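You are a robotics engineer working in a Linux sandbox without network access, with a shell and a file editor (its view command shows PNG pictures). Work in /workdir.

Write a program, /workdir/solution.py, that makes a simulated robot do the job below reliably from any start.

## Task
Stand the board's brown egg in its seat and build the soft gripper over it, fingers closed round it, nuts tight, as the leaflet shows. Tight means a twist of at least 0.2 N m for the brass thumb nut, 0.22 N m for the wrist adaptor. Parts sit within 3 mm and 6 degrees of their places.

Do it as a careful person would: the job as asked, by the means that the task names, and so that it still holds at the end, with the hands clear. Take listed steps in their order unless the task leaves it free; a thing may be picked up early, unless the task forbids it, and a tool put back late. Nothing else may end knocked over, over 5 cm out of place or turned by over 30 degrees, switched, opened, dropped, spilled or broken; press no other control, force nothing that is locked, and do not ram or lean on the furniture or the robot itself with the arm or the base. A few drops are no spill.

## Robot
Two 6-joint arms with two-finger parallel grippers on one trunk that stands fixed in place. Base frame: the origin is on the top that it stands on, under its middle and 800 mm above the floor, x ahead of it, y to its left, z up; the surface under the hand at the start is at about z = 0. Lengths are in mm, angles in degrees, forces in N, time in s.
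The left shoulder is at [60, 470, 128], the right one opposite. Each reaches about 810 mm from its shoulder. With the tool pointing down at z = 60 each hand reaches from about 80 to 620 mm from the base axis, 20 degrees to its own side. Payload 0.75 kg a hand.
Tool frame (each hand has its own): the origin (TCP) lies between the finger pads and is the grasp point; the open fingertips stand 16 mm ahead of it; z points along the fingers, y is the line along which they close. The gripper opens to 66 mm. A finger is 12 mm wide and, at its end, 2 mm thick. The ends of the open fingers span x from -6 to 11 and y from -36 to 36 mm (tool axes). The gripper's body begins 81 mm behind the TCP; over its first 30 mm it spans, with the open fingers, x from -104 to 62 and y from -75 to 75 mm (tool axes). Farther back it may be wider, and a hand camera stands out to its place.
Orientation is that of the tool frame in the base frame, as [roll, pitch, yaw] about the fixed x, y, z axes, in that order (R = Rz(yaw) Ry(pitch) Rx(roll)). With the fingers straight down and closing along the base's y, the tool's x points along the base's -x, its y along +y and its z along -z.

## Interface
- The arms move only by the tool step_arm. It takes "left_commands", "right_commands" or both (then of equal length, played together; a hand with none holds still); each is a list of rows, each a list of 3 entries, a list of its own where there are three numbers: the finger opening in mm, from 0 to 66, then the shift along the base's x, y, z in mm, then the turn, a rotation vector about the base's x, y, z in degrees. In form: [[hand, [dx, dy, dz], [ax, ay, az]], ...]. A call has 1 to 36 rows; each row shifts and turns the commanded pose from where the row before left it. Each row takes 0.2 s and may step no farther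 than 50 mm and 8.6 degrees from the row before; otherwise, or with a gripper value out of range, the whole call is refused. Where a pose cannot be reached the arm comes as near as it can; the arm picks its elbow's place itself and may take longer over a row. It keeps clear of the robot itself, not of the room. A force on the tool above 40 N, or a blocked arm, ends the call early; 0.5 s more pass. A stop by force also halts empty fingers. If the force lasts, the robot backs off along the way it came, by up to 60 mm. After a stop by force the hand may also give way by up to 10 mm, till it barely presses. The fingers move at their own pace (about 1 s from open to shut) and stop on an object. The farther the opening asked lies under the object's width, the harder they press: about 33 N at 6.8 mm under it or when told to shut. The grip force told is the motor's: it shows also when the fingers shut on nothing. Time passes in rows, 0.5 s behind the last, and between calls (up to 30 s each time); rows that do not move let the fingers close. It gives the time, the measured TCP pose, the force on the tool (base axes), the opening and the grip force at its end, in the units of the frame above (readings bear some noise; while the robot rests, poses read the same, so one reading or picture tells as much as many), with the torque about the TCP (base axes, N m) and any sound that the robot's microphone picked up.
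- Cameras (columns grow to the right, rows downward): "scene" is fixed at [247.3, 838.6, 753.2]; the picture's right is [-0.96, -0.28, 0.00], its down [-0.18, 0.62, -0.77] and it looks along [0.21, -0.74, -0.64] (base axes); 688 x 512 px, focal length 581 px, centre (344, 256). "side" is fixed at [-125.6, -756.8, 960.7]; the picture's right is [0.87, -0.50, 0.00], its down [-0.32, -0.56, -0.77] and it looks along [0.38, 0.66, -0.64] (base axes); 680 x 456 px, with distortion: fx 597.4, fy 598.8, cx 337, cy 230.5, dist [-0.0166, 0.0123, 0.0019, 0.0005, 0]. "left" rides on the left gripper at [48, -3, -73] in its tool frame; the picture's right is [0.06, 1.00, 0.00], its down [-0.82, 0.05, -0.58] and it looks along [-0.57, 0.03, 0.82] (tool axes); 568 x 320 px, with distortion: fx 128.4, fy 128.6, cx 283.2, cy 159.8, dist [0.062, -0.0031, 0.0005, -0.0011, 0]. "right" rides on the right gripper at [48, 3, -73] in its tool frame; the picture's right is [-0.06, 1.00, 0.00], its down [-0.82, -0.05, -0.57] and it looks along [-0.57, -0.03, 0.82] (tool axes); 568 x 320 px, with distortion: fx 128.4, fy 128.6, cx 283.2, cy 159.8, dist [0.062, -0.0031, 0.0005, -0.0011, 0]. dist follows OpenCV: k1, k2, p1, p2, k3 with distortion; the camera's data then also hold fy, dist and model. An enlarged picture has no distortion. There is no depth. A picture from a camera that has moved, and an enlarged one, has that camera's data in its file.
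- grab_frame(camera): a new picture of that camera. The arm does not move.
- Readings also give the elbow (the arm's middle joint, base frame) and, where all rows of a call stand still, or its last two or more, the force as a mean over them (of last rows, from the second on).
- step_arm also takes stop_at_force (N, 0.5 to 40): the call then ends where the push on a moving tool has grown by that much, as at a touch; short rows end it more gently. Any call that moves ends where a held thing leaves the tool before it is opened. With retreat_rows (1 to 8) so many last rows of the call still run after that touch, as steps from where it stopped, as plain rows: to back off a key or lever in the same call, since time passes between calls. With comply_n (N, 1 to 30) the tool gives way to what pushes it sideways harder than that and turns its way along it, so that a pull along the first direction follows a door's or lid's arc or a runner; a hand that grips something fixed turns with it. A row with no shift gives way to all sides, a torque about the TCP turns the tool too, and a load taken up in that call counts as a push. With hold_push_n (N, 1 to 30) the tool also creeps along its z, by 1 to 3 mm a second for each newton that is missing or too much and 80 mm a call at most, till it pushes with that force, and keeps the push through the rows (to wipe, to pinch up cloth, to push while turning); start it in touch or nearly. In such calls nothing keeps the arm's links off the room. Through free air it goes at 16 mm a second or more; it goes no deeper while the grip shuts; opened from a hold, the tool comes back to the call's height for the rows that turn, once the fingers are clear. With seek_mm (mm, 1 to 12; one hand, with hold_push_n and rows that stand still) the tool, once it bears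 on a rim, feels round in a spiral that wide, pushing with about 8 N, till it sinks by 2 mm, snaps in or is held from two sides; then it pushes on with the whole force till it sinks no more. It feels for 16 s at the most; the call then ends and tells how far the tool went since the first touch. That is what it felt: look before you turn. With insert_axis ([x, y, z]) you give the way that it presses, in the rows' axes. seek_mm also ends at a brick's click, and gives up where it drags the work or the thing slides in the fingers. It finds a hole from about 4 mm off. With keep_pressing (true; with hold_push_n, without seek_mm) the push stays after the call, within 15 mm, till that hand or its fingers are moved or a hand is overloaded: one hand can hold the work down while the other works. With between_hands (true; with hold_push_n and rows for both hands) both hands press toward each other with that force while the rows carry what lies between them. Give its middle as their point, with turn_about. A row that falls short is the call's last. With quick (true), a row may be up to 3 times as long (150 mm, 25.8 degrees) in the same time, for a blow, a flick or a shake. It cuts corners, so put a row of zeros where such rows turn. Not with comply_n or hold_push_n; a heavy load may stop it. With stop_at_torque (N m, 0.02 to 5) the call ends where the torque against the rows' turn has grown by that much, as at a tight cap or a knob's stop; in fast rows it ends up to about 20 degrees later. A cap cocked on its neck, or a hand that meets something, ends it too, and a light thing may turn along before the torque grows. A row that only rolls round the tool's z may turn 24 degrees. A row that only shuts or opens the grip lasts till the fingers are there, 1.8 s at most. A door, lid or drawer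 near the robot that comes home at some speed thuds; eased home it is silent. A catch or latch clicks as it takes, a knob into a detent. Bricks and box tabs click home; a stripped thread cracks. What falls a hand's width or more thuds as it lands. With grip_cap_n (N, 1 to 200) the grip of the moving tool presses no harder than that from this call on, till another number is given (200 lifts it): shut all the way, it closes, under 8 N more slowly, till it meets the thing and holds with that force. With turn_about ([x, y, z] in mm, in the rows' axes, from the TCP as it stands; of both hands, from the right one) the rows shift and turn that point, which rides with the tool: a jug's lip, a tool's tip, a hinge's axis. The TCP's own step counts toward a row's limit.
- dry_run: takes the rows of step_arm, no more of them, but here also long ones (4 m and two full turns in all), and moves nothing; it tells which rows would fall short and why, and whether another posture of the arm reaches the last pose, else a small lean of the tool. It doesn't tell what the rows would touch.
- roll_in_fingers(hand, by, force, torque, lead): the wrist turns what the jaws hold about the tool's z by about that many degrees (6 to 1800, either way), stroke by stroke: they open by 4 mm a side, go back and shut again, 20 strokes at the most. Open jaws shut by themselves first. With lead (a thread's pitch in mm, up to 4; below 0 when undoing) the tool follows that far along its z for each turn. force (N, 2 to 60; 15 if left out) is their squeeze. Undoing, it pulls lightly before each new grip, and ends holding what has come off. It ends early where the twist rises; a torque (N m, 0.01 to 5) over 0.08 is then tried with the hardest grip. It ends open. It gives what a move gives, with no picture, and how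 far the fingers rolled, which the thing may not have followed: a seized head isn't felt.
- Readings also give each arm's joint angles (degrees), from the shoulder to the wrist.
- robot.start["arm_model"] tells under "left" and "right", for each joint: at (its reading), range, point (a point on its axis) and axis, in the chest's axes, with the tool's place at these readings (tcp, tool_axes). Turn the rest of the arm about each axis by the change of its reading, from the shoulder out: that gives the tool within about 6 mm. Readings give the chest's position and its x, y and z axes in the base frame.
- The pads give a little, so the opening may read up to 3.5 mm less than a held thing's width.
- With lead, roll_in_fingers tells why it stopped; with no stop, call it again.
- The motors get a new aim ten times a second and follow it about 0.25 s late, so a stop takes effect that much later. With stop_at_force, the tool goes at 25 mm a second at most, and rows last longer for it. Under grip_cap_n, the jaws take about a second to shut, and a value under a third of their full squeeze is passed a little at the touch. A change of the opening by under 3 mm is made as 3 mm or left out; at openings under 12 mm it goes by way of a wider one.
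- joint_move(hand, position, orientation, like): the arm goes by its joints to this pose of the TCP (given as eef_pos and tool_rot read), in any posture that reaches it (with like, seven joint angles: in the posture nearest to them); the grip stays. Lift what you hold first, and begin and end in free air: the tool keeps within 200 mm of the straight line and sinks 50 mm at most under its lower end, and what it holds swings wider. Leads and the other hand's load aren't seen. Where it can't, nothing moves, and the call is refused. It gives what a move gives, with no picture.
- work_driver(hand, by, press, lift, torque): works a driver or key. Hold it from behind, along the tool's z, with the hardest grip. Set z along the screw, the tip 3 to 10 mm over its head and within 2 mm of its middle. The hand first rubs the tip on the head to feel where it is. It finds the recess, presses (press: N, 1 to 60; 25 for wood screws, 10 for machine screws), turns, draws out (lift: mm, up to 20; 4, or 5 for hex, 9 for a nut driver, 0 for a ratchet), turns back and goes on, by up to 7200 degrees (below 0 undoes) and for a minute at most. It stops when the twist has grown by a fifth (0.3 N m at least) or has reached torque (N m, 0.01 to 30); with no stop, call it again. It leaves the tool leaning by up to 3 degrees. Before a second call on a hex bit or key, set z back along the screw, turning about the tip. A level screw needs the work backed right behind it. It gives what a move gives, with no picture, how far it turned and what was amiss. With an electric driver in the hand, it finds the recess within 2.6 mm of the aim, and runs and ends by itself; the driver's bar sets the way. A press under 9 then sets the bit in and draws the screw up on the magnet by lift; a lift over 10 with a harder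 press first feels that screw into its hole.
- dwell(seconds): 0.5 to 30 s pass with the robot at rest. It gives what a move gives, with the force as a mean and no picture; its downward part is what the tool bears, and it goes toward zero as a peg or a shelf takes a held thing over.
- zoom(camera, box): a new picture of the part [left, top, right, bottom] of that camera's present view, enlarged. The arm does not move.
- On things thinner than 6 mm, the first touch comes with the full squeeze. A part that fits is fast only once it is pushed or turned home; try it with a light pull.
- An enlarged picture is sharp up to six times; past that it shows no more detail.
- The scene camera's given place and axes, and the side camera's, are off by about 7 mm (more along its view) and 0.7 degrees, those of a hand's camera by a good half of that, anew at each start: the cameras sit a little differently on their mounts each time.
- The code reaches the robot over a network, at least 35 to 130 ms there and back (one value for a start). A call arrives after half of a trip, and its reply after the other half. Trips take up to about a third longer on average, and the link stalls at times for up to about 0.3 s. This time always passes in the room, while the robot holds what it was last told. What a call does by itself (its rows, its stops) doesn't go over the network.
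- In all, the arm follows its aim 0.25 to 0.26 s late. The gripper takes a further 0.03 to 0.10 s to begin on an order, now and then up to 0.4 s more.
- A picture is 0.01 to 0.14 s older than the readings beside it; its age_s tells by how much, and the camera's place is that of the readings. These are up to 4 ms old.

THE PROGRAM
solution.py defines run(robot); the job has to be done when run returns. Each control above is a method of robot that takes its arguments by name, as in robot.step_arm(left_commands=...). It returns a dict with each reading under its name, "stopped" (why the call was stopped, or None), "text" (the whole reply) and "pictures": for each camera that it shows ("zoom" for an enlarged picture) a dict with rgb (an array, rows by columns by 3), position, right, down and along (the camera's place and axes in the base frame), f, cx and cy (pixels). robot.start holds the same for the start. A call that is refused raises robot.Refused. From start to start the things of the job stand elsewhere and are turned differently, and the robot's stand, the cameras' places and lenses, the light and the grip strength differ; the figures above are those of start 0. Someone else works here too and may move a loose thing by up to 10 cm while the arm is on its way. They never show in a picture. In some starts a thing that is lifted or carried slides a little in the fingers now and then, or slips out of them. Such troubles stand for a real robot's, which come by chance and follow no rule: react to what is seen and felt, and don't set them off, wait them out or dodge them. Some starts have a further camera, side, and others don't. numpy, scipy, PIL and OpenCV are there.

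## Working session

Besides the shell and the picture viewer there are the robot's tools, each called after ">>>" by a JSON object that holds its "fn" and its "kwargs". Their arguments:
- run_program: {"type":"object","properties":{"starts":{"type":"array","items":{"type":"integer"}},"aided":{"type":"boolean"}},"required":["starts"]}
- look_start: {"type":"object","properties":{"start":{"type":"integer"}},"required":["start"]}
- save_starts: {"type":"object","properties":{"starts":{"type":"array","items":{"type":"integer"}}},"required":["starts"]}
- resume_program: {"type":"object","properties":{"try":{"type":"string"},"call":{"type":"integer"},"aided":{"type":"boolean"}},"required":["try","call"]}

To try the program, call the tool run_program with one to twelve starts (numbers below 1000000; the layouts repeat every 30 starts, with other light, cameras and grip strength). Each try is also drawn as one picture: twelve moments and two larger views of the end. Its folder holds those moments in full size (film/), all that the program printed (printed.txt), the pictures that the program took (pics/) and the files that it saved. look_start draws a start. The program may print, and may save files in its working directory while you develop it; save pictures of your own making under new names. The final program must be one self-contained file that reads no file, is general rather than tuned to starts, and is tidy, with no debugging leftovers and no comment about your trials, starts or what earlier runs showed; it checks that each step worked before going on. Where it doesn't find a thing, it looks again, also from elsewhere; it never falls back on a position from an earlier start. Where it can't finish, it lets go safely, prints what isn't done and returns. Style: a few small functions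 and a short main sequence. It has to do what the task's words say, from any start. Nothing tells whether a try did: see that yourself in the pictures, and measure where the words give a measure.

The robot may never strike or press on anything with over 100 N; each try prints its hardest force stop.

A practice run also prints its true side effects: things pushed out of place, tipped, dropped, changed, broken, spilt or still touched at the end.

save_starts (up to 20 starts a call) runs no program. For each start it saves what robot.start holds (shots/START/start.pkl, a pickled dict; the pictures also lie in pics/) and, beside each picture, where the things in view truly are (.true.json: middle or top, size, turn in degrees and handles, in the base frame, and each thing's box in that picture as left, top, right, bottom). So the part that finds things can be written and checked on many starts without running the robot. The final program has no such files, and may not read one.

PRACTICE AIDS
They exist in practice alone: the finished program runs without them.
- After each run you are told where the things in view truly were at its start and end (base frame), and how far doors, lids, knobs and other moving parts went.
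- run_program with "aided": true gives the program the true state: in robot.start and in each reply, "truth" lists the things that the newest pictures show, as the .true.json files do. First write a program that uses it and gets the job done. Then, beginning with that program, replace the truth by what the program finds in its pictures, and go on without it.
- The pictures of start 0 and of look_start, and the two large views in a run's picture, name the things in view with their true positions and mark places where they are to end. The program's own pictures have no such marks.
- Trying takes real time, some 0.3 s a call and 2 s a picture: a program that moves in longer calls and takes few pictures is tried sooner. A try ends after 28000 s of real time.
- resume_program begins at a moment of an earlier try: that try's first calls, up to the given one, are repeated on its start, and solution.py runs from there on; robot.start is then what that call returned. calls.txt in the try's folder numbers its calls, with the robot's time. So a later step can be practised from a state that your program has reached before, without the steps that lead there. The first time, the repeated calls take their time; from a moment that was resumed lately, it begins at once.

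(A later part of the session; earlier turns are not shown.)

```bash
cd /workdir; cat src/j_job.py src/h_parts.py
```

```text
# ----------------------------------------------------------------------------------------------- the job

TRIES = 8


def look_round(cell, centre, reach):
    """Surveys the ground round a point, and adds the parts found there."""
    search(cell, cell.survey(spots_near(cell, centre, reach, 30) + 8 * Z), spots_near(cell, centre, reach, 4))


def begin(cell):
    cell.find_station()
    for slot in RACK_SLOTS:
        Part(cell, KINDS['finger'], cell.board.world() @ pose(at=(*slot, 122))).sure = True
    for arm in cell.arms:
        cell.go(arm, PARKED)
    look_round(cell, cell.board.world()[:3, 3], 400)
    cell.belief.adopt(cell.mat, None)
    cell.begun = True


def loose_parts(cell, kind):
    """The parts of a kind that are still to be fitted. If none is known, they are looked for."""
    for centre, reach in [(place, 130) for other, place in cell.refuted if other is kind][-1:] + [
            (cell.board.world()[:3, 3], 520), (None, None)]:
        parts = [part for part in cell.parts if part.kind is kind and not part.placed]
        if kind.shape is EGG:
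            parts = [egg for egg in parts if norm(egg.local[:2, 3] - SPARE_EGG) > 35]
        if parts:
            return parts
        if reach:
            look_round(cell, centre, reach)
    raise Setback(f'no {kind.name} is to be seen')


def choose(cell, kind, site):
    """The part to fit next: one that has got to the site already, or else the easiest."""
    parts = loose_parts(cell, kind)
    parts = [part for part in parts if norm(site.gap(part)) < 30] or parts
    part = easiest(cell, parts, site)[-1] if len(parts) > 1 else parts[0]
    if not part.sure:
        confirm(cell, part)
    return part


def assume_in(cell, part, site):
    """Takes a part to be on the line of its site, as far in as it was felt to go."""
    T = pose(at=-max(site.shortfall(part), 0) * site.axis()) @ site.world()[-1]
    part.parent, part.local, part.sure = site.base, inv(site.base.world()) @ T, False
    cell.belief.reset(part, part.kind.doubt(1.5, 2.5))


def inspect(cell, part, site):
    """Makes sure, from several sides if need be, that a part sits in its place."""
    arm, views, seen = max(cell.arms, key=lambda arm: effort(arm.q, PARKED)), [], []
    for camera in cell.fixed * (part.shape is EGG):
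        cell.observe(part, cell.snap(camera, part.centre(), 60), .62)
    for _ in range(4):
        centre, radius = part.centre(), part.kind.size + 25
        views.append(cell.examine(centre, radius, views, [part]) if views else cell.look(arm, centre, radius))
        cell.review(views[-1], site.base)
        if cell.observe(part, views[-1], .57, NUDGED):
            seen.append(views[-1])
            allowed = (1.2, 3) if len(views) < 2 else (2, 4.5) if cell.mishaps < 2 else (2.7, 5.5)
            if len(seen) > (part.shape is EGG) and np.less(site.misfit(part), allowed).all() and endwise(part, seen) > 5:
                return
    raise Setback(f'the {part.kind.name} does not sit right')


def recover(cell):
    """Leaves both hands empty and clear after a setback, and finds board and stand again."""
    cell.regain()
    for arm in cell.arms:
        if arm.load is not None:
            unload(cell, arm, cell.site)
        elif cell.clearance(arm)(arm.q) < 10:
            arm.set_jaws(max(arm.width + 8, arm.opening))
            arm.glide(pose(), arm.world(), backed(arm.world(), 20), 10)


def persist(cell, step, failure):
    """Tries a step till it works, and puts things in order after each setback."""
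    for cell.mishaps in range(TRIES):
        try:
            if cell.mishaps:
                recover(cell)
            return step()
        except (Setback, ValueError, cell.robot.Refused) as trouble:
            print(f'Once more: {trouble}.')
    raise Setback(failure)


def fit(cell, name, base, way, skill, finish=None, **options):
    """Fits one part and checks it. Some parts are set on by the skill, and finished after letting go."""
    def attempt():
        part = choose(cell, KINDS[name], site)
        if not (finish and site.holds(part)):
            arm, turned_site = fetch(cell, part, site)
            skill(cell, arm, turned_site, **options)
            release(cell, arm, base)
        assume_in(cell, part, site)
        if finish:
            finish(cell, part, site)
        inspect(cell, part, site)
        part.placed = True
        return part

    site = cell.site = Site(base, way)
    return persist(cell, attempt, f'the {name} is not fitted')


def build(cell):
    stand = cell.stand
    fit(cell, 'seat', stand, along(Z, [25, 12]), insert)
    egg = fit(cell, 'egg', stand, along(Z, [38, 31.7]), nestle)
    palm = fit(cell, 'palm', stand, along(Z, [177, 152]), insert)
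    for post in POSTS:
        fit(cell, 'nut', stand, pose(at=(*post, 0)) @ along(Z, [177, 160]), insert, screw, forces=[2])
    slot = pose(at=np.array([(82, 0, 8.7), (69, 0, 8.7), (40, 0, 8.7)]))
    fingers = [fit(cell, 'finger', palm, about(Z, bearing) @ slot, slide) for bearing in (180, 60, -60)]
    for finger in fingers:
        fit(cell, 'ring', finger, along(Z, [38, 16]), insert)
    fit(cell, 'manifold', palm, about(Z, 60) @ along(Z, [61, 32.5]), insert, tamp, forces=[4, 8])
    adaptor = fit(cell, 'adaptor', palm, along(Z, [61, 44.5]), insert, screw, forces=[2])
    fit(cell, 'coupling', adaptor, along(Z, [48, 33]), insert, forces=[7, 18, 24, 30])
    persist(cell, lambda: right_egg(cell, egg), 'the egg is not upright')


def withdraw(cell):
    """Leaves the hands empty and parked, as far as that can be done."""
    for cell.mishaps in range(5):
        try:
            if cell.mishaps or any(arm.load for arm in cell.arms):
                recover(cell)
            for arm in cell.arms:
                cell.go(arm, PARKED)
            return
        except (Setback, ValueError, cell.robot.Refused) as trouble:
            print(f'Not parked yet: {trouble}.')


def run(robot):
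    cell = Cell(robot)
    try:
        begin(cell)
        build(cell)
    except Setback as trouble:
        print(f'Not finished: {trouble}, and the leaflet\'s later steps are not done.')
    withdraw(cell)
# ------------------------------------------------------------------------------------------- loose parts

PINCH = np.array([4.1, 0, 15.25])
ANY_WAY = swing(Z, directions(48))
FACE_UP = combine(swing(Z, np.r_[[Z], np.c_[arc(.4, 0, 288, step=72), np.ones(5)]]), about(Z, np.arange(0, 120, 12)))
FALLEN = combine(combine(about(Z, np.arange(0, 360, 15)), about(Y, [75, 90, 105])), about(Z, [0, 90, 180, 270]))
ASKEW = combine(about(Z, np.arange(0, 360, 7.5)), about(X, [0, -8, 8, -16, 16, -25, 25]))
ROUND, THREEFOLD, ALL_ROUND = about(Z, np.arange(0, 360, 15)), about(Z, [0, 120, 240]), np.arange(-180, 180, 10)


def pinches(points, leans, depth=4, spins=(0,), cost=0):
    """Tool poses that close along y on these points, leaning from straight above, each with a cost."""
    tools, costs = [], []
    for rank, point in enumerate(points):
        for lean in leans:
            past = depth * max(abs(np.sin(np.radians(lean))), .25)
            tools.append(about(Z, spins) @ pose((0, 180 - lean, 0), point) @ pose(at=past * Z - PINCH))
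            costs += [cost + .6 * rank] * len(spins)
    return [(np.vstack(tools), np.array(costs))]


def face_pinches(height):
    """Tool poses that close on the two ends of a round part, whose middle is at this height."""
    (tools, costs), = pinches(np.outer((0, 4, -4), X), [0], spins=(0, 180), cost=2)
    return [(along(Z, height) @ about(X, 90) @ tools, costs)]


class Kind:
    """What parts of one kind look like, and how they can be held.

    They are spotted as patches of a tint. A token is what tells their two ends apart. A part that is less than
    caught mm from its place stays there when it is let go.
    """

    def __init__(self, name, shape, count, tint, patch, width, squeeze, grips, caught, symmetry=ROUND, poses=None,
                 token=None, soft=False):
        self.name, self.shape, self.count, self.tint, self.patch = name, shape, count, tint, patch
        self.width, self.squeeze, self.caught, self.symmetry = width, squeeze, caught, symmetry
        self.token, self.soft, self.round, self.gape, self.ajar = token, soft, len(symmetry) > 3, width + 11, width + 5
        self.grips, self.costs = map(np.concatenate, zip(*grips))
        self.waist, self.size = .46 * min(shape.points[:, 2].max(), 33), 30 if shape is FINGER else shape.radius
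        self.poses = (ANY_WAY if self.round else FACE_UP) @ pose(at=-shape.middle) if poses is None else poses

    def doubt(self, shift, turn):
        return loose(self.shape.middle, shift, np.broadcast_to(turn, 3) * (1, 1, not self.round))

    def girth(self, grip):
        """The width on which a grip closes."""
        if self.shape is not FINGER:
            return self.width if abs(grip[2, 1]) < .7 else np.ptp(self.shape.points[:, 2])
        return 8 if move(grip, PINCH)[2] > 16 else abs(grip[:2, 1]) @ (21.4, 27)


KINDS = {kind.name: kind for kind in [
    Kind('palm', PALM, 1, 'white', 32, 18, 200, pinches([19 * Z], range(-45, 46, 15), spins=range(0, 120, 15)), 10,
         THREEFOLD),
    Kind('manifold', MANIFOLD, 1, 'white', 22, 22, 200, pinches([(32, 0, 6), (32, 0, 8)], range(-40, 41, 10)), 7,
         THREEFOLD),
    Kind('egg', EGG, 2, 'shell', 24, 43, 15, pinches([26 * Z], [*ALL_ROUND, 75, 85], 5), 3, token=EGG),
    Kind('seat', SEAT, 1, 'black', 19, 36, 10, pinches(np.outer((20, 23, 16), Z), [*ALL_ROUND, 65, 75]), 5,
         token=SEAT_FOOT, soft=True),
    Kind('adaptor', ADAPTOR, 1, 'metal', 21, 42, 22, pinches(np.outer((13, 22), Z), ALL_ROUND), 9.5),
    Kind('coupling', COUPLING, 1, 'blue', 9, 16, 200, pinches(np.outer((19, 21), Z), ALL_ROUND, 3.5), 7),
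    Kind('nut', NUT, 3, 'brass', 12, 25.5, 32, pinches(np.outer((10, 11.5, 8.5), Z), ALL_ROUND, 3.5) + face_pinches(7.5), 9.5),
    Kind('ring', RING, 3, 'blue', 8, 16, 3, pinches(np.outer((5, 6.5, 7.5), Z), ALL_ROUND, 3) + face_pinches(5), 11,
         np.r_[ROUND, ROUND @ pivot(5 * Z, about(X, 180))], soft=True),
    Kind('finger', FINGER, 3, 'brass', 8, 27, 200, pinches([7 * Z, 10 * Z], range(-70, 71, 10), spins=(0, 90, 180, 270))
         + pinches([27 * Z], range(-50, 51, 10), spins=range(0, 360, 15), cost=4), 14, pose()[None],
         FALLEN @ along(Z, -25), soft=True)]}


class Part(Thing):
    def __init__(self, cell, kind, T):
        super().__init__(kind.shape, T)
        self.kind, self.placed, self.sure, self.hops, self.rescues = kind, False, False, 0, 0
        self.lay(cell, T, kind.doubt(3, 5))

    def lay(self, cell, T, doubt):
        """Counts the part among those that lie loose, at this pose."""
        self.parent = cell.support(move(T, self.shape.middle))
        self.local = inv(self.parent.world()) @ T
        cell.parts.append(cell.belief.reset(self, doubt))

    def centre(self):
        return move(self.world(), self.shape.middle)

    def drift(self, scale):
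        """A held part may slide or turn between the fingers. A fitted one has only a little play."""
        if not isinstance(self.parent, Arm):
            return self.kind.doubt(*scale * np.array((.1, .1) if self.placed else (.8, 1.5)))
        keep = np.diag([1, 1, 1, 1, 1, not self.kind.round]) * scale
        return keep @ loose(inv(self.local) @ pose(at=PINCH), (1.2, .2, 1.2), (2, 4, 2)) @ keep


def spots_near(cell, centre, reach, step):
    """Points on table, mat and board round a point, as far as things may lie."""
    spots = grid(rect(-320, 320, -420, 420), step)
    on_board = within(BOARD_EDGE, move(inv(cell.board.world()) @ cell.mat.world(), spots))
    spots[:, 2] = np.select([on_board, within(MAT_EDGE, spots)], [0, -8], -23)
    spots = move(cell.mat.world(), spots)
    return spots[norm((spots - centre)[:, :2], axis=1) < reach]


def proposals(kind, views, spots):
    """The places, best first, where the views show patches of a kind's tint and size."""
    centres = spots + min(kind.patch, kind.shape.middle[2]) * Z
    shown = [view.shows(spots + 14 * Z) for view in views]
    scores = sum(seen * view.patches(kind.tint, centres, kind.patch) for view, seen in zip(views, shown))
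    scores = scores / (np.sum(shown, 0) + .4)
    while scores.max() > .1:
        best = centres[scores.argmax()]
        yield best
        scores[norm(centres - best, axis=1) < 1.8 * kind.patch] = 0


def best_views(views, centre, count=3):
    """The few views that show a point best, from different sides."""
    probes, chosen = centre + 6 * directions(9), []
    views = [(view, view.shows(probes).mean()) for view in views]
    for _ in range(count):
        worth = [seen * scale_of([view], centre) ** .5 * min([40] + [
            angle(view.pose[:3, 3] - centre, other.pose[:3, 3] - centre) for other in chosen]) for view, seen in views]
        if max(worth) > .1:
            chosen.append(views[np.argmax(worth)][0])
    return chosen


def candidates(cell, kind, views, spots, count):
    """Fits of a kind in the likeliest places, best first."""
    views, found = [cell.refresh(view) for view in views], []
    for centre in islice(proposals(kind, views, spots), count):
        chosen = best_views(views, centre)
        if chosen:
            found.append(identify(kind.shape, kind.poses, centre, chosen))
    return sorted(found, key=lambda item: -item[0])


def search(cell, views, spots):
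    """Adds the parts that are still unaccounted for, as far as these views show them."""
    for kind in KINDS.values():
        missing = kind.count - sum(part.kind is kind for part in cell.parts)
        refuted, found = [place for other, place in cell.refuted if other is kind], []
        for evidence, fit, _ in candidates(cell, kind, views, spots, (missing + 3 + len(refuted[-3:])) * (missing > 0)):
            centre = move(fit.pose, kind.shape.middle)
            found.append((evidence * .4 ** sum(norm(centre - place) < 12 for place in refuted), centre, fit.pose))
        for evidence, centre, T in sorted(found, key=lambda item: -item[0]):
            apart = all(norm(centre - part.centre()) > .6 * (kind.patch + part.kind.patch) for part in cell.parts)
            if missing and evidence > .8 and apart:
                Part(cell, kind, T)
                missing -= 1


def end_for_end(kind, T):
    return T @ pivot(kind.shape.middle, about(X, 180))


def endwise(part, views):
    """How much better the views agree with a part as it is believed to lie than with the same part end for end."""
    kind, total = part.kind, 0
    if kind.token is None:
        return np.inf
    for view in views:
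        for sign, T in ((1, part.world()), (-1, end_for_end(kind, part.world()))):
            T = refine(kind.shape, T, kind.doubt(2, 2), [view], part).pose
            fit = refine(kind.token, T, kind.doubt(.3, .3), [view], part, (1.5, 1))
            total += sign * (fit.score - .5) * fit.seen
    return total


def strike_off(cell, part):
    cell.parts.remove(part)
    cell.refuted.append((part.kind, part.centre()))


def level(cell, part):
    """A round part that nearly stands on one of its ends does so exactly."""
    axis = part.local[:3, 2]
    if part.kind.round and abs(axis[2]) > .99 and part.centre()[2] < BOARD_TOP + part.shape.radius + 3:
        part.local = pivot(move(part.local, part.shape.middle), swing(axis, np.sign(axis[2]) * Z)) @ part.local
        cell.belief.reset(part, part.kind.doubt(1, .7))


def best_fit(cell, kind, views, centre, poses=()):
    """The best fit of a kind near a point, also in these likely poses, and how much it looks like that kind."""
    found = candidates(cell, kind, views, spots_near(cell, centre, 15 + kind.patch, 2), 2)
    found.append(identify(kind.shape, pose(at=-centre) @ poses if len(poses) else kind.poses, centre, views))
    return max(found, key=lambda item: item[0])[1:]


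def is_coupling(cell, ring, views):
    """The coupling's collar looks like a ring. Tells whether that is what was fitted, and notes it if so."""
    kind, centre = KINDS['coupling'], move(ring.pose, RING.middle)
    fit, _ = best_fit(cell, kind, views, centre)
    merits = [(other.score - .5) * other.seen ** .5 for other in (fit, ring)]
    if merits[0] < merits[1] or norm(move(fit.pose, COUPLING.middle) - centre) > 14:
        return False
    cell.parts[:] = [part for part in cell.parts if part.kind is not kind]
    Part(cell, kind, fit.pose)
    return True


def confirm(cell, part):
    """Looks at a loose part closely from two sides, or more if its ends look alike. If it isn't there, it is struck off."""
    kind, T, centre, views = part.kind, part.world(), part.centre(), []
    strike_off(cell, part)
    for _ in range(2):
        views.append(cell.examine(centre, kind.size + 18, views))
    fit, likeness = best_fit(cell, kind, views, centre, np.array([T, end_for_end(kind, T)]))
    if kind.shape is RING and (is_coupling(cell, fit, views) or fit.score < .64) or fit.score < .52 or likeness < .3:
        raise Setback(f'the {kind.name} is not where it was seen')
    cell.refuted.pop()
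    part.lay(cell, fit.pose, kind.doubt(1.5, 2.5))
    while len(views) < 5 and abs(endwise(part, views)) < 8:
        views.append(cell.examine(centre, kind.size + 18, views, [part]))
    if endwise(part, views) < 0:
        part.local = end_for_end(kind, part.local)
    cell.observe(part, views[-1])
    level(cell, part)
    part.sure = True
```

```bash
cd /workdir; cat src/e_arm.py src/f_space.py
```

```text
# -------------------------------------------------------------------------------------------------- arms

UPPER_ARM, FOREARM, WRIST, BEND = 305.9, 300.0, 199.8, 11.31
LOW, HIGH = np.array([-100, -95, 23, -168, 14, -168]), np.array([100, 66, 165, 168, 121, 168])
FRICTION = np.array([.22, .55, .45, .12, .15, .22])
STIFFNESS = np.array([.8, 2, 1.4, .5, .5, .3])
PLAY = np.array([.05, .06, .1, .12, .12, .15])
WIDEST = 66
ROUGHLY = np.array([1, 1, 1, 1.5, 1.5, 1.5])
HAND = Shape().block(rect(-22, 26, -76, 76), -100, -76).block(rect(-112, -30, -22, 22), -135, -90)
HAND = HAND.block(rect(24, 62, -10, 10), -100, -75).block(rect(-32, 32, -32, 32), -225, -100).done()
LINK = Shape().block(rect(-34, 34, -34, 34), -25, 320).done()


def spin(axis, degrees):
    """Like about(), for the y or z axis, and quicker."""
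    i, j = (2, 0) if axis is Y else (0, 1)
    T = np.tile(np.eye(4), np.shape(degrees) + (1, 1))
    T[..., i, i] = T[..., j, j] = np.cos(np.radians(degrees))
    T[..., j, i] = np.sin(np.radians(degrees))
    T[..., i, j] = -T[..., j, i]
    return T


def links(base, side, q):
    """The frames of upper arm, forearm and tool at the joint angles q."""
    q1, q2, q3, q4, q5, q6 = np.moveaxis(q, -1, 0)
    upper = base @ spin(Z, side * q1) @ spin(Y, q2 + BEND)
    fore = upper @ along(Z, UPPER_ARM) @ spin(Y, q3 - BEND)
    wrist = fore @ along(Z, FOREARM) @ spin(Z, side * q4) @ spin(Y, q5) @ spin(Z, side * q6)
    return upper, fore, wrist @ along(Z, WRIST)


def joint_angles(base, side, tool):
    """The joint angles for a pose of the tool, with the elbow up and the wrist bent forward."""
    tool = inv(base) @ tool
    x, y, z = np.moveaxis(move(tool, -WRIST * Z), -1, 0)
    cos = (x * x + y * y + z * z - UPPER_ARM ** 2 - FOREARM ** 2) / (2 * UPPER_ARM * FOREARM)
    elbow = np.arccos(np.clip(cos, -1, 1))
    lean = np.arctan2(np.hypot(x, y), z) - np.arctan2(FOREARM * np.sin(elbow), UPPER_ARM + FOREARM * np.cos(elbow))
    waist, lean, elbow = np.degrees([np.arctan2(y, x), lean, elbow])
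    R = spin(Y, -lean - elbow) @ spin(Z, -waist) @ tool
    roll, pitch, turn = np.degrees([np.arctan2(R[..., 1, 2], R[..., 0, 2]), np.arccos(R[..., 2, 2].clip(-1, 1)),
                                    np.arctan2(R[..., 2, 1], -R[..., 2, 0])])
    return np.stack([side * waist, lean - BEND, elbow + BEND, side * roll, pitch, side * turn], -1)


def steps_between(a, b):
    """The shifts and turns, in the base's axes, that lead from the poses a to the poses b."""
    return np.concatenate([b[..., :3, 3] - a[..., :3, 3], twist(b @ inv(a))[..., 3:]], -1)


def leeway(q):
    """How far the joints are from the ends of their useful range. A nearly straight elbow steers badly."""
    return np.minimum((q - LOW) * (1, 1, .25, 1, 1, 1), HIGH - q).min(-1)


@lru_cache(64)
def hand_spheres(opening):
    """Spheres that cover the hand, as x, y, z and radius in the tool frame."""
    finger = [(x, y, z, 0) for z in (15.5, 11, 6, 0, -7, -15) for y in (.1 * (15.5 - z), 2 + .44 * (15.5 - z))
              for x in np.linspace(-.8 - .36 * (15.5 - z), 9 + .22 * (15.5 - z), 3 + (z < 8) + (z < -3))]
    finger += [(x, y, z, r) for y, z, r, xs in ((12, -24, 9, (-8, 1, 11)), (15, -37, 11, (-12, 1, 13)),
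                                                (16, -53, 13, (-16, 1, 18)), (16, -70, 13, (-9, 9))) for x in xs]
    fingers = [(x, side * (y + opening / 2), z, r) for x, y, z, r in finger for side in (1, -1)]
    rail = [(x, y, z, 7) for x, z in ((-24, -97), (-13, -87), (13, -87), (24, -97)) for y in np.linspace(-69, 69, 13)]
    rail += [(x, y, z, 0) for x, z in ((-30, -96), (-19, -81), (19, -81), (30, -96)) for y in (-75, 75)]
    cameras = [(x, y, z, 13.5) for x, z in ((-96, -111), (-78, -119)) for y in (-10, 10)]
    cameras += [(x, y, z, 2) for x, z in ((-109, -116), (-101, -97), (-64, -114)) for y in (-19, 19)]
    body = [(53, -83, 12.5), (35, -84, 7), (-33, -94, 11), (-52, -125, 13), (-24, -120, 21), (-2, -120, 20),
            (0, -160, 36), (0, -200, 40)]
    return np.array(fingers + rail + cameras + [(x, 0, z, r) for x, z, r in body])


class Arm:
    """One arm: its motors' angles, and the errors that tell where its tool truly is."""

    def __init__(self, robot, name):
        self.robot, self.name, self.side = robot, name, 1 if name == 'right' else -1
        chest = frame(np.array(robot.start['chest axes']).T, robot.start['chest position'])
        self.shoulder = pose(at=move(chest, np.array(robot.start['arm_model'][name]['point'][1])))
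        self.errors = np.zeros(18)  # the shoulder's twist, the joints' offsets, the joints' passing play
        self.parent, self.span, self.load, self.moored = None, slice(0), None, False
        self.travel, self.opening, self.girth, self.snaps, self.q = 0, WIDEST, 0, 0, np.zeros(6)
        self.read(robot.start)

    def read(self, reply):
        axes = Rotation.from_euler('xyz', reply[self.name + '_tool_rot'], degrees=True).as_matrix()
        self.reading = frame(axes, reply[self.name + '_eef_pos'])
        before, self.q = self.q, joint_angles(self.shoulder, self.side, self.reading)
        self.travel += abs(self.q - before).sum()
        self.width = float(np.clip(reply[self.name + '_grip_width'], 0, WIDEST))
        self.snaps += 'snap' in str(reply.get('heard'))
        self.force = np.array(reply[self.name + '_wrist_force'])
        self.torque = np.array(reply[self.name + '_wrist_torque'])
        wrists = self.tool(self.q + .01 * np.eye(7, 6, -1)) @ along(Z, -WRIST)
        torques = steps_between(wrists[0], wrists[1:]) / .01 @ np.r_[np.degrees(self.force) / 1000, self.torque]
        if not self.moored:  # the forces read falsely while the hand grips something that is screwed down
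            self.lag = np.clip(.3 * np.tanh((self.q - before) / .3) * FRICTION - torques / STIFFNESS, -FRICTION, FRICTION)

    def frames(self, q, errors=None):
        errors = self.errors if errors is None else errors
        return links(self.shoulder @ untwist(errors[..., :6]), self.side, q + errors[..., 6:12] + errors[..., 12:])

    def tool(self, q):
        return self.frames(q)[2]

    def joints(self, tool):
        base = self.shoulder @ untwist(self.errors[:6])
        return joint_angles(base, self.side, tool) - self.errors[6:12] - self.errors[12:]

    def world(self):
        return self.tool(self.q)

    def slope(self):
        return twist(inv(self.world()) @ self.frames(self.q, self.errors + .01 * np.eye(18))[2]).T / .01

    def nudge(self, step):
        self.errors = self.errors + step

    def bodies(self):
        upper, fore, tool = self.frames(self.q)
        return [(jaws_shape(round(self.width)), tool), (HAND, tool), (LINK, fore), (LINK, upper)]

    def spheres(self, q, opening=None, laden=True):
        """Centres and radii of spheres that cover the arm and its load at each of the joint angles q."""
        _, fore, tool = self.frames(q)
        hand = hand_spheres(round(self.width if opening is None else opening))
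        if laden and self.load is not None:
            hand = np.r_[hand, np.pad(move(self.load.local, self.load.shape.points), ((0, 0), (0, 1)))]
        centres = np.concatenate([move(tool, hand[:, :3]), move(fore, np.outer(range(0, 300, 50), Z))], -2)
        return centres, np.r_[hand[:, 3], [42] * 6]

    def play(self, steps, rest=0, **options):
        """Runs rows of shift and turn, and then some still rows. Tells why they were stopped, if at all."""
        splits = 1 + (norm(steps.reshape(-1, 2, 3), axis=2) / (49, 25 if 'quick' in options else 8.5)).max(1).astype(int)
        steps = np.pad(np.repeat(steps / splits[:, None], splits, 0), ((0, rest), (0, 0)))
        rows = [[float(self.opening), step[:3].tolist(), step[3:].tolist()] for step in steps]
        for first in range(0, len(rows), 36):
            reply = self.robot.step_arm(**{self.name + '_commands': rows[first:first + 36]}, **options)
            self.read(reply)
            if reply['stopped']:
                break
        return reply['stopped']

    def follow(self, path, lags, **options):
        """Runs through joint angles, a row each, aiming past them by the lags and by the sag under gravity."""
        _, fore, tool = links(self.shoulder, self.side, path[:, None] + .01 * np.eye(7, 6, -1))
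        heights = .05 * fore[..., 2, 3] + .145 * move(tool, -96 * Z)[..., 2]
        aims = links(self.shoulder, self.side, path + lags + (heights[:, 1:] - heights[:, :1]) / .01 / STIFFNESS)[2]
        self.lag = lags[-1]
        return self.play(steps_between(aims[:-1], aims[1:]), **options)

    def send(self, path, **options):
        """Runs along a path of joint angles, and pushes each joint through its friction."""
        path, lags = np.r_[[self.q], path], [self.lag]
        for step in np.diff(path, axis=0):
            lags.append(np.clip(lags[-1] + step * FRICTION / .15, -FRICTION, FRICTION))
        return self.follow(path, lags, **options)

    def set_jaws(self, opening, squeeze=None):
        self.opening, self.moored = min(opening, WIDEST), False
        self.play(np.zeros((0, 6)), rest=1, **({} if squeeze is None else {'grip_cap_n': squeeze}))

    def gripping(self):
        """Whether the jaws are still kept apart by what they closed on."""
        return self.width > .7 * self.girth - 3

    def push(self, axis, force, rest, **options):
        return self.play(np.zeros((0, 6)), rest, hold_push_n=force, insert_axis=axis.tolist(), **options)

    def press(self, axis, force):
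        """Creeps along an axis till the tool pushes with this force and gets no farther."""
        for _ in range(6):
            before = self.world()
            if self.push(axis, force, 6) or (self.world() - before)[:3, 3] @ axis < .4:
                break

    def ease(self, axis):
        """Takes off a push, which would otherwise stay."""
        for _ in range(3):
            if self.bearing(axis) > 3:
                self.push(axis, 1, 12)

    def feel(self, axis, force, width):
        """Feels round on a rim for the opening."""
        self.push(axis, force, 2, seek_mm=width)

    def bearing(self, axis):
        """The force with which the tool bears on something along an axis, beyond the joints' friction."""
        rates = self.joints(pose(at=axis) @ self.world()) - self.q
        return -self.force @ axis - 1000 * np.radians(abs(rates)) @ (FRICTION * STIFFNESS)

    def error(self, held, goal):
        return twist(inv(goal) @ self.world() @ held)

    def correct(self, held, goal, tolerance, **options):
        """One small step that brings a frame held by the tool near its goal, in spite of friction and scatter."""
        rng, probes = np.random.default_rng(0), self.tool(self.q + .01 * np.eye(6))
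        error = self.error(held, goal) / tolerance
        effect = (twist(inv(goal) @ probes @ held) / tolerance - error) / .01
        forward = steps_between(self.world(), probes) / .01
        best, scatter = -error @ np.linalg.solve(effect, forward), rng.normal(size=(32, 1, 6))
        longest = max(3, norm(best[:3]))
        lags = (self.lag + .3 * FRICTION * rng.normal(size=scatter.shape)).clip(-FRICTION, FRICTION)
        for size in (1.5, .7, .3):
            steps = best + size * rng.normal(size=(200, 6)) * (1, 1, 1, .2, .2, .2)
            steps[::2, 3:] = 0
            steps *= np.minimum(1, longest / norm(steps[:, :3], axis=1))[:, None]
            sizes = norm(steps.reshape(-1, 2, 3), axis=2)
            sizes = np.minimum(.8 * sizes, (.35, .27) + sizes * (.12, 0)).repeat(3, 1)
            pushes = (steps + sizes * scatter) @ np.linalg.inv(forward)
            moves = pushes + .8 * (lags - (lags + pushes).clip(-FRICTION, FRICTION))
            best = steps[np.hypot(.8, norm(error + moves @ effect, axis=2)).mean(0).argmin()]
        return self.play(best[None], **options)

    def lead(self, held, goals, tolerance=ROUGHLY):
        """Takes a held frame through poses that lie close together. It gives up where it meets resistance."""
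        for goal in goals:
            way = unit((goal - self.world() @ held)[:3, 3])
            if self.correct(held, goal, tolerance) or self.bearing(way) > 11:
                self.ease(way)
                raise Setback(f'the {self.name} hand met something')

    def settle(self, held, goal, tolerance, tries=10):
        """Brings a held frame within the tolerance of its goal, as far as it can."""
        for _ in range(tries):
            if abs(self.error(held, goal) / tolerance).max() > 1:
                self.lead(held, [goal], tolerance)

    def glide(self, held, start, goal, stride=12):
        """Leads a held frame along a straight way."""
        way = twist(inv(start) @ goal)
        count = int(max(norm(way[:3]) / stride, norm(way[3:]) / 5)) + 1
        self.lead(held, start @ untwist(np.outer(np.arange(1, count + 1) / count, way)))

    def near(self, q):
        return norm(self.error(pose(), self.tool(q)) / np.repeat((16, 4), 3)) < 1

    def paced(self, waypoints, speed):
        """Joint angles through the waypoints, a row apart at this speed, starting and ending softly."""
        waypoints = np.r_[[self.q], np.reshape(waypoints, (-1, 6))]
        fine = np.concatenate([np.linspace(a, b, 12, endpoint=False) for a, b in zip(waypoints, waypoints[1:])]
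                              + [waypoints[-1:]])
        tools = self.tool(fine)
        steps = twist(inv(tools[:-1]) @ tools[1:])
        rows = np.max([norm(steps[:, :3], axis=1) / (.2 * speed), norm(steps[:, 3:], axis=1) / min(6.5, speed / 12),
                       abs(np.diff(fine, axis=0)).max(1) / 12], axis=0)
        rows = np.r_[0, np.cumsum(rows + 1e-9)]
        count = int(np.ceil(rows[-1]))
        pace = np.r_[.4, np.ones(count - 1), .6] if count > 2 else np.ones(count)
        marks = np.cumsum(pace) / pace.sum() * rows[-1]
        return np.stack([np.interp(marks, rows, column) for column in fine.T], 1)


# ------------------------------------------------------------------------------------------- free space

FAR = 25.0
SURROUNDINGS = Shape().block(rect(-900, 900, -1200, 1200), -200, -23)
SURROUNDINGS = SURROUNDINGS.block(rect(-250, 300, 420, 1000), -30, 70).block(rect(420, 800, -500, 700), -30, 300)
SURROUNDINGS = SURROUNDINGS.block(rect(-150, 300, -900, -420), -30, 30).done()
CEILING = Shape().block(rect(-320, 320, -420, 420), -30, 48).done()
TRUNK = Shape(9).rod(60, 0, 70, 'black').rod(35, 70, 700, 'black')
TRUNK = TRUNK.rod(110, 0, 90, 'black', (60, 470)).rod(110, 0, 90, 'black', (60, -470)).done()
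SHOULDERS = Shape().block(arc(104, at=(60, 470)), 0, 200).block(arc(104, at=(60, -470)), 0, 200).done()


class Obstacles:
    """The convex solids of some placed shapes."""

    def __init__(self, bodies):
        self.solids = []
        for shape, T in bodies:
            for corners, faces in zip(shape.corners, shape.faces):
                corners = move(T, corners)
                self.solids.append((corners.min(0) - FAR, corners.max(0) + FAR, (faces @ inv(T)).astype('f')))

    def clearance(self, centres, radii):
        """The least gap of each set of spheres, up to FAR."""
        order = np.argsort((centres[..., 2] - radii).ravel())
        points, radii = centres.reshape(-1, 3)[order].astype('f'), np.resize(radii, order.shape)[order].astype('f')
        (x, y, z), gaps = points.T.copy(), np.full(len(points), FAR)
        bottoms = z - radii
        for low, high, planes in self.solids:
            k = np.searchsorted(bottoms, high[2])
            near = np.flatnonzero((abs(x[:k] - (low[0] + high[0]) / 2) < (high[0] - low[0]) / 2 + radii[:k])
                                  & (abs(y[:k] - (low[1] + high[1]) / 2) < (high[1] - low[1]) / 2 + radii[:k]))
            if len(near):
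                depth = (planes[:, :3] @ points[near].T + planes[:, 3:]).max(0)
                gaps[near] = np.minimum(gaps[near], depth - radii[near])
        gaps[order] = gaps.copy()
        return gaps.reshape(centres.shape[:-1]).min(-1, initial=FAR)


def effort(a, b):
    """About the seconds that an arm needs between two sets of joint angles."""
    return norm((a - b) / (25, 30, 40, 45, 40, 45), axis=-1)


def escape(arm, q, clearance, need, rng):
    """Joint angles in short steps from q into the open, each step to the roomiest pose nearby."""
    path, room = [q], clearance(q[None])[0]
    while len(path) < 20 and (room < need).any():
        steps = unit(rng.normal(size=(160, 2, 3))) * rng.uniform((5, 0), (11, 3.5), (160, 2))[..., None]
        tools = arm.tool(path[-1]) @ pivot(-60 * Z, untwist(steps.reshape(-1, 6)))
        q = arm.joints(tools)
        rooms = clearance(q)
        worth = 2 * np.minimum(rooms[:, 0], 4) + .5 * np.minimum(rooms[:, 0], 22) + .3 * tools[:, 2, 3]
        best = np.argmax(worth + 2 * np.minimum(leeway(q), 3))
        path.append(q[best])
        room = rooms[best]


def find_route(arm, goal, clearance, rng, margin=18):
    """Waypoints to the goal that keep clear by the margin, or by what the two ends allow. None if there are none.

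    The clearance is twofold: from what is known to be there, and from the layer in which loose things lie.
    """
    ends = np.array([arm.q, goal])
    tools, spare = arm.tool(ends), np.minimum(clearance(ends), margin) - 1.5

    def free(a, b):
        q = np.linspace(a, b, int(effort(a, b) * 16) + 3)
        away = norm(arm.tool(q)[:, None, :3, 3] - tools[:, :3, 3], axis=-1, keepdims=True)
        return (clearance(q) >= np.minimum((spare + away * (.12, .45)).min(1), margin)).all()

    if free(*ends):
        return ends[1:]
    raised = arm.joints(np.r_[combine(along(Z, [40, 90, 160]), tools), combine(tools, along(Z, [-40, -90]))])
    for count in (60, 240):
        between = ends[0] + rng.uniform(-.1, 1.1, (count, 6)) * (ends[1] - ends[0])
        nodes = np.r_[raised, between + rng.normal((0, -12, -5, 0, 0, 0), (10, 14, 16, 15, 15, 15), (count, 6))]
        nodes = nodes[leeway(nodes) > 0]
        nodes = np.r_[ends, nodes[clearance(nodes).min(1) > 0]]
        costs, checked = effort(nodes[:, None], nodes) + .3, set()
        while len(checked) < 3 * count:
            total, before = dijkstra(costs, indices=1, return_predecessors=True)
            if np.isinf(total[0]):
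                break
            path = [0]
            while path[-1] != 1:
                path.append(before[path[-1]])
            for edge in zip(path, path[1:]):
                if edge not in checked and not free(*nodes[list(edge)]):
                    costs[edge] = costs[edge[::-1]] = np.inf
                checked.add(edge)
            if np.isfinite(costs[path[:-1], path[1:]]).all():
                return nodes[path[1:]]
```

```bash
cd /workdir; cat src/g_cell.py src/d_belief.py
```

```text
# -------------------------------------------------------------------------------------------- work cell

BOARD_TOP = 23
PARKED = np.array([-8, -30, 95, 0, 95, 0.])
GAZE = pose((0, -6, 0), (48, 0, -73))
NUDGED, PUSHED, MOVED = (0, 3), (0, 4, 20), (0, 4, 20, 70)


class Camera(Thing):
    """A camera, fixed in the room or riding on an arm."""

    def __init__(self, robot, name, arm=None):
        self.name, self.first = name, View(robot.start['pictures'][name])
        super().__init__(None, self.first.told if arm is None else inv(arm.reading) @ self.first.told, arm)
        self.mounts, self.colours = [self.local], []

    def board_colour(self):
        return np.median(np.vstack(self.colours or [self.first.rgb[::9, ::9].reshape(-1, 3)]), 0)

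    def box(self, centre, radius):
        """The part of the picture that shows a ball, at most six times enlarged."""
        size, middle = self.first.size, move(inv(self.world()), centre)
        pixels = self.first.project(middle + radius * np.r_[np.eye(3), -np.eye(3)])
        half = size / 2 * np.clip((np.ptp(pixels, axis=0) / size).max(), 1 / 6, 1)
        middle = np.clip((pixels.min(0) + pixels.max(0)) / 2, half, size - half)
        return np.r_[middle - half, middle + half].round(1).tolist()


class Cell:
    """The robot with all that it knows of the things about it. It can look and move."""

    def __init__(self, robot):
        self.robot, self.belief, self.parts, self.refuted, self.begun = robot, Belief(), [], [], False
        self.arms = [Arm(robot, name) for name in ('left', 'right')]
        self.fixed = [Camera(robot, name) for name in robot.start['pictures'] if name not in ('left', 'right')]
        for camera in self.fixed:
            self.belief.reset(camera, spread([8, 8, 12], [.8] * 3))
        for arm in self.arms:
            self.belief.reset(arm, spread([4] * 3, [.4, .4, .1], [.8, .8, .8, 2.5, 2.5, 2.5], PLAY))
            arm.camera = self.belief.reset(Camera(robot, arm.name, arm), spread([3.5] * 3, [.3] * 3))
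            arm.jaws = self.belief.reset(Thing(None, np.eye(4), arm), np.zeros((6, 6)))
        self.board = Thing(BOARD, np.eye(4), None, (.45, .45, .05, .01, .01, .08))
        self.mat = Thing(MAT, np.eye(4), self.board)
        self.stand = Thing(STAND, np.eye(4), self.board, (.5, .5, .03, .03, .03, .4))
        self.station = Thing(STATION, np.eye(4), self.board)
        self.site, self.mishaps, self.chance = None, 0, np.random.default_rng(0)

    def things(self):
        return [self.board, self.stand, self.mat] + self.parts

    def support(self, point):
        """What a loose thing at this point lies on."""
        return self.board if within(BOARD_EDGE, move(inv(self.board.world()), point)) else self.mat

    def other(self, arm):
        return self.arms[arm is self.arms[0]]

    def whim(self, *shape):
        """Chance costs that grow with the setbacks, so that a step isn't tried the same way again."""
        return min(self.mishaps, 3) * self.chance.random(shape)

    def stamp(self, view, camera):
        """Gives a view the present beliefs about its camera and about what may block it."""
        view.camera, view.pose = camera, camera.world()
        view.robot = [(arm.jaws, *body) for arm in self.arms for body in arm.bodies()[:1 if arm is camera.parent else 4]]
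        view.on_board = inv(self.board.world()) @ view.pose
        return self.refresh(view)

    def refresh(self, view):
        """Brings an older view up to date with the things known now."""
        view.pose = self.board.world() @ view.on_board
        view.blockers = [(t, t.shape, t.world()) for t in self.things()] + view.robot + [(self, TRUNK, pose())]
        return view

    def snap(self, camera, centre=None, radius=None):
        """A new picture: the whole of it, or a ball enlarged."""
        if centre is None:
            view = View(self.robot.grab_frame(camera=camera.name)['pictures'][camera.name])
        else:
            view = View(self.robot.zoom(camera=camera.name, box=camera.box(centre, radius))['pictures']['zoom'])
        arm = camera.parent
        if arm is not None:
            camera.mounts.append(inv(arm.reading) @ view.told)
            mount = camera.mounts[0] @ untwist(np.median(twist(inv(camera.mounts[0]) @ camera.mounts), 0))
            arm.q = joint_angles(arm.shoulder, arm.side, view.told @ inv(mount))
            kept, play = np.exp(-arm.travel / 25), slice(arm.span.stop - 6, arm.span.stop)
            arm.errors[12:], arm.travel = arm.errors[12:] * kept, 0
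            self.belief.cov[play] *= kept
            self.belief.cov[:, play] *= kept
            self.belief.cov[play, play] += spread(PLAY) * (1 - kept ** 2)
        return self.stamp(view, camera)

    def observe(self, thing, view, least=.5, pushes=(0,)):
        """Looks for a thing where it is believed to be, then as if it had had ever larger pushes, and learns from it.

        Tells whether it was there, or None if the view hardly shows that place.
        """
        camera, before = self.stamp(view, view.camera).camera, self.belief.cov.copy()
        if thing.shape is STATION:
            view.blockers = view.blockers[3:]
        seen = view.marks(thing.shape, thing.world(), thing).weights.sum()
        for k, push in enumerate(push for push in pushes if seen > np.clip(5 * push, 8, 100)):
            self.belief.jolt(thing, push)
            doubt = self.belief.doubt(thing, camera)
            fit = track(thing.shape, thing.world(), doubt, view, thing)
            if fit.score - surprise(fit, doubt) / 300 > least + .03 * k and fit.seen > 8 and surprise(fit, doubt) < 40:
                self.belief.learn(thing, camera, fit)
                self.stamp(view, camera)
                return True
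            self.belief.cov = before.copy()
        return None if seen <= max(8, .4 * view.marks(thing.shape, thing.world(), blocked=False).weights.sum()) else False

    def clearance(self, arm, opening=None, without=(), bodies=(), laden=True):
        """A function that tells the free room of the arm and its load at given joint angles."""
        placed = [(t.shape, t.world()) for t in self.things() if t not in without and t is not arm.load]
        obstacles = Obstacles([*placed, *bodies, (SURROUNDINGS, self.mat.world()), (TRUNK, pose()), (SHOULDERS, pose())])
        return lambda q: obstacles.clearance(*arm.spheres(q, opening, laden))

    def airspace(self, arm):
        """Like clearance, with the other arm as well, and with the height over the loose things beside it."""
        near, low = self.clearance(arm, bodies=self.other(arm).bodies()), Obstacles([(CEILING, self.mat.world())])
        return lambda q: np.stack([near(q), low.clearance(*arm.spheres(q))], -1)

    def travel(self, arm, goal, space):
        """Takes the arm swiftly round all obstacles to these joint angles. Tells whether it got there."""
        for _ in range(3):
            route = None if arm.near(goal) else find_route(arm, goal, space, self.chance)
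            if route is not None and arm.send(arm.paced(route, 200), rest=1):
                raise Setback(f'the {arm.name} arm met something')
        return arm.near(goal)

    def go(self, arm, goal):
        """Takes the arm to these joint angles, with the other arm out of the way. It creeps through tight places."""
        if goal is not PARKED:
            self.go(self.other(arm), PARKED)
        if arm.near(goal):
            return
        space = self.airspace(arm)
        for need in ((9, -99), (20, 15)):
            arm.lead(pose(), arm.tool(escape(arm, arm.q, space, need, self.chance))[1:])
            end = escape(arm, goal, space, need, self.chance)[::-1]
            if self.travel(arm, end[0], space):
                way = inv(self.board.world()) @ arm.tool(end)
                if len(way) > 1:
                    self.bearings(self.snap(arm.camera))
                    arm.lead(pose(), self.board.world() @ way)
                return
        raise Setback(f'the {arm.name} arm has no free way')

    def delay(self, arm, q):
        """About the seconds that it takes to get there."""
        return effort(arm.q, q) + effort(self.other(arm).q, PARKED)

    def viewpoints(self, arm, target, distance, tilts):
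        """Free joint angles from which the hand's camera sees a point."""
        looks = combine(spin(Z, np.arange(0, 360, 30)), spin(Y, 180. - np.array(tilts)))
        looks = combine(looks, spin(Z, np.arange(0, 360, 45)))
        q = arm.joints(pose(at=target) @ looks @ along(Z, -distance) @ inv(GAZE))
        q = q[leeway(q) > 2]
        q = q[self.clearance(arm)(q) > 20]
        centres, radii = arm.spheres(q)
        return q[(centres[..., 2] - radii).min(1) > BOARD_TOP + 70]

    def hidden(self, points, eye, without=()):
        """Which of the points the things hide from an eye."""
        return np.any([t.shape.hides(move(inv(t.world()), points), move(inv(t.world()), eye))
                       for t in self.things() if t not in without], 0)

    def look(self, arm, centre, radius):
        """An enlarged picture from a hand's camera, whose place a whole picture has shown."""
        self.bearings(self.snap(arm.camera))
        return self.snap(arm.camera, centre, radius)

    def examine(self, centre, radius, earlier=(), without=(), tilts=(10, 25, 40)):
        """A close picture of a ball, from another side than the earlier ones."""
        options, probes = [], centre + min(radius / 2, 8) * np.c_[arc(1, step=60), np.full(7, .5)]
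        for arm in self.arms:
            for q in self.viewpoints(arm, centre, 175 + radius, tilts):
                eye = (arm.tool(q) @ GAZE)[:3, 3]
                apart = min([50] + [angle(eye - centre, view.pose[:3, 3] - centre) for view in earlier])
                cost = self.delay(arm, q) - apart / 6 - min(leeway(q), 15) / 8 + 2 * self.whim()
                options.append((cost, arm, q, eye))
        options = sorted(options, key=lambda option: option[0])
        if not options:
            raise Setback('no camera gets near enough')
        costs = []
        for cost, _, _, eye in options:
            if cost > min(costs, default=np.inf):
                break
            costs.append(cost + 25 * self.hidden(probes, eye, without).mean())
        _, arm, q, _ = options[np.argmin(costs)]
        self.go(arm, q)
        return self.look(arm, centre, radius)

    def find_station(self):
        """Finds board and stand in the first pictures, and the cameras' errors with them."""
        xs, ys, yaws = np.arange(200, 520, 6), np.arange(-330, 330, 6), np.arange(-12, 13, 3)
        places = np.stack(np.meshgrid(xs, ys, BOARD_TOP, indexing='ij'), -1)
        edges, votes = STATION.edges[::6], []
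        edges = edges[edges[:, 8] >= 0]
        for turn in spin(Z, yaws):
            points, tangents = places + move(turn, edges[:, :3]), move(turn, edges[:, 3:6])
            votes.append(0)
            for view in [camera.first for camera in self.fixed]:
                pixels = view.pixel(points)
                across = (view.pixel(points + tangents) - pixels)[..., ::-1] * (1, -1)
                votes[-1] += cv2.dilate(view.support(pixels, across, 3).mean(-1), np.ones((5, 5)))
        k, i, j = np.unravel_index(np.argmax([cv2.blur(v, (5, 5)) for v in votes]), np.shape(votes))
        self.board.local = pose(yaws[k] * Z, places[i, j, 0])
        self.belief.reset(self.board, spread(15, 15, .1, .02, .02, 2))
        self.belief.reset(self.stand, spread(1.5, 1.5, .1, .05, .05, .8))
        self.belief.reset(self.mat, spread(1, 1, .3, .02, .02, .1))
        self.belief.reset(self.station, np.zeros((6, 6)))
        for camera in self.fixed:
            self.observe(self.station, self.stamp(camera.first, camera), .6)
            self.sample_board(camera.first)
        for arm in self.arms:
            self.bearings(self.stamp(arm.camera.first, arm.camera))

    def bearings(self, view):
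        """Learns from a whole picture of a hand's camera where that camera is."""
        arm = view.camera.parent
        if arm.load is None:
            arm.jaws.shape = jaws_shape(round(arm.width, 1))
            self.observe(arm.jaws, view, .7)
        for thing in (self.board, self.mat) if self.begun else [self.station]:
            self.observe(thing, view, .64, (0,) if thing is self.mat else PUSHED)
        self.review(view)
        self.sample_board(view)

    def review(self, view, also=None, pushes=PUSHED):
        """Learns from a picture where the stand and the large parts on it are. Tells whether any was seen."""
        large = [part for part in self.parts if part.placed and part.shape in (PALM, MANIFOLD)]
        things = dict.fromkeys(large + [self.stand] * self.begun + [also] * (also is not None))
        return any([self.observe(thing, view, .6, pushes) for thing in things])

    def regain(self):
        """Finds board and stand again from the fixed cameras, wherever they have got to."""
        for camera in self.fixed:
            self.observe(self.board, self.snap(camera), .62, MOVED)
        return any([self.review(self.snap(camera, move(self.stand.world(), 100 * Z), 190), pushes=MOVED)
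                    for camera in self.fixed])

    def sample_board(self, view):
        """Notes the board's colour in a picture. All tints are judged by it."""
        spots = move(self.board.world(), grid(rect(-105, 140, -290, 295), 20, 1))
        u, v = view.pixel(spots[view.shows(spots)]).astype(int).T
        if len(u) > 30 and len(view.camera.colours) < 12:
            view.camera.colours.append(view.rgb[v, u])

    def survey(self, spots):
        """Pictures from the hands' cameras that show each spot from two sides, as far as that can be."""
        views, options = [], []
        targets = np.unique((spots / (140, 170, 1000)).round(), axis=0) * (140, 170, 0) + BOARD_TOP * Z
        for arm in self.arms:
            for q in np.vstack([self.viewpoints(arm, target, 380, (10, 30)) for target in targets]):
                eye = arm.tool(q) @ GAZE
                x, y, z = move(inv(eye), spots).T
                shown = (abs(x) < .3 * z) & (abs(y) < .7 * z) & (z < 480)
                shown[shown] = ~self.hidden(spots[shown], eye[:3, 3], self.parts)
                options.append((arm, q, shown[:, None] * unit(eye[:3, 3] - spots)))
        rays, needs = np.array([option[2] for option in options]), np.ones((len(options), len(spots)))
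        while len(views) < 12:
            gains = (needs * rays.any(2)).sum(1)
            best = np.argmax(gains / [6 + self.delay(arm, q) for arm, q, _ in options])
            if gains[best] < .015 * len(spots):
                break
            arm, q, shown = options[best]
            self.go(arm, q)
            views.append(self.look(arm, move(arm.tool(q) @ GAZE, 380 * Z), 150))
            self.observe(self.board if self.begun else self.station, views[-1], .66)
            needs = np.where(shown.any(1), np.where(angle(rays, shown) > 20, needs - .6, needs * .2), needs).clip(0)
        return views


# ------------------------------------------------------------------------------------------------ belief

class Thing:
    """Something rigid, placed in the frame of its parent, or in the base frame."""

    def __init__(self, shape, local, parent=None, sway=np.zeros(6)):
        self.shape, self.local, self.parent, self.sway, self.span = shape, local, parent, sway, slice(0)

    def drift(self, scale):
        """The doubt that a push of this size adds."""
        return spread(np.minimum(np.multiply(scale, self.sway), (60, 60, 1, 1, 1, 15)))

    def world(self):
        return self.local if self.parent is None else self.parent.world() @ self.local

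    def slope(self):
        return np.eye(6)

    def nudge(self, step):
        self.local = self.local @ untwist(step)


class Belief:
    """A Kalman filter over the errors of all things, arms and cameras."""

    def __init__(self):
        self.nodes, self.cov = [], np.zeros((0, 0))

    def reset(self, node, doubt):
        """Takes a node in, or forgets what was learnt about its errors."""
        if node not in self.nodes:
            self.nodes.append(node)
            node.span = slice(len(self.cov), len(self.cov) + len(doubt))
            self.cov = np.pad(self.cov, (0, len(doubt)))
        self.cov[node.span] = self.cov[:, node.span] = 0
        return self.loosen(node, doubt)

    def loosen(self, node, doubt):
        self.cov[node.span, node.span] += doubt
        return node

    def jolt(self, thing, scale=1):
        """Allows for a thing, and for all that it stands on, having been pushed."""
        while isinstance(thing, Thing):
            thing = self.loosen(thing, thing.drift(scale)).parent

    def slope(self, thing, other):
        """How the pose of a thing, seen from another, depends on all the errors."""
        slope, back = np.zeros((6, len(self.cov))), inv(thing.world())
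        for node, sign in ((thing, 1), (other, -1)):
            while node is not None:
                slope[:, node.span] += sign * adjoint(back @ node.world()) @ node.slope()
                node = node.parent
        return slope

    def doubt(self, thing, other):
        slope = self.slope(thing, other)
        return slope @ self.cov @ slope.T

    def learn(self, thing, camera, fit):
        """Takes in a fit that started from the present belief. No fit counts as exact."""
        slope, doubt = self.slope(thing, camera), self.doubt(thing, camera)
        eye = (inv(thing.world()) @ camera.world())[:3, 3]
        floor = np.linalg.inv(np.eye(6) + fit.info @ thing.shape.vagueness(eye))
        pull = floor @ (fit.info @ fit.step + np.linalg.solve(doubt + 1e-8 * np.eye(6), fit.step))
        gain = self.cov @ slope.T @ np.linalg.inv(np.eye(6) + floor @ fit.info @ doubt)
        self.cov = self.cov - gain @ floor @ fit.info @ slope @ self.cov
        self.cov = (self.cov + self.cov.T) / 2
        for node in self.nodes:
            node.nudge(gain[node.span] @ pull)

    def adopt(self, thing, parent):
        """From now on the thing moves with this parent."""
        slope = self.slope(thing, parent)
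        rows = slope @ self.cov
        self.cov[thing.span], self.cov[:, thing.span] = rows, rows.T
        self.cov[thing.span, thing.span] = rows @ slope.T
        thing.local, thing.parent = inv(np.eye(4) if parent is None else parent.world()) @ thing.world(), parent


def loose(where, shift, turn):
    """The covariance of a pose that may shift, and may turn about a point or in a frame."""
    carry = adjoint(where if np.ndim(where) == 2 else pose(at=where))
    return carry @ spread(np.broadcast_to(shift, 3), np.broadcast_to(turn, 3)) @ carry.T
```

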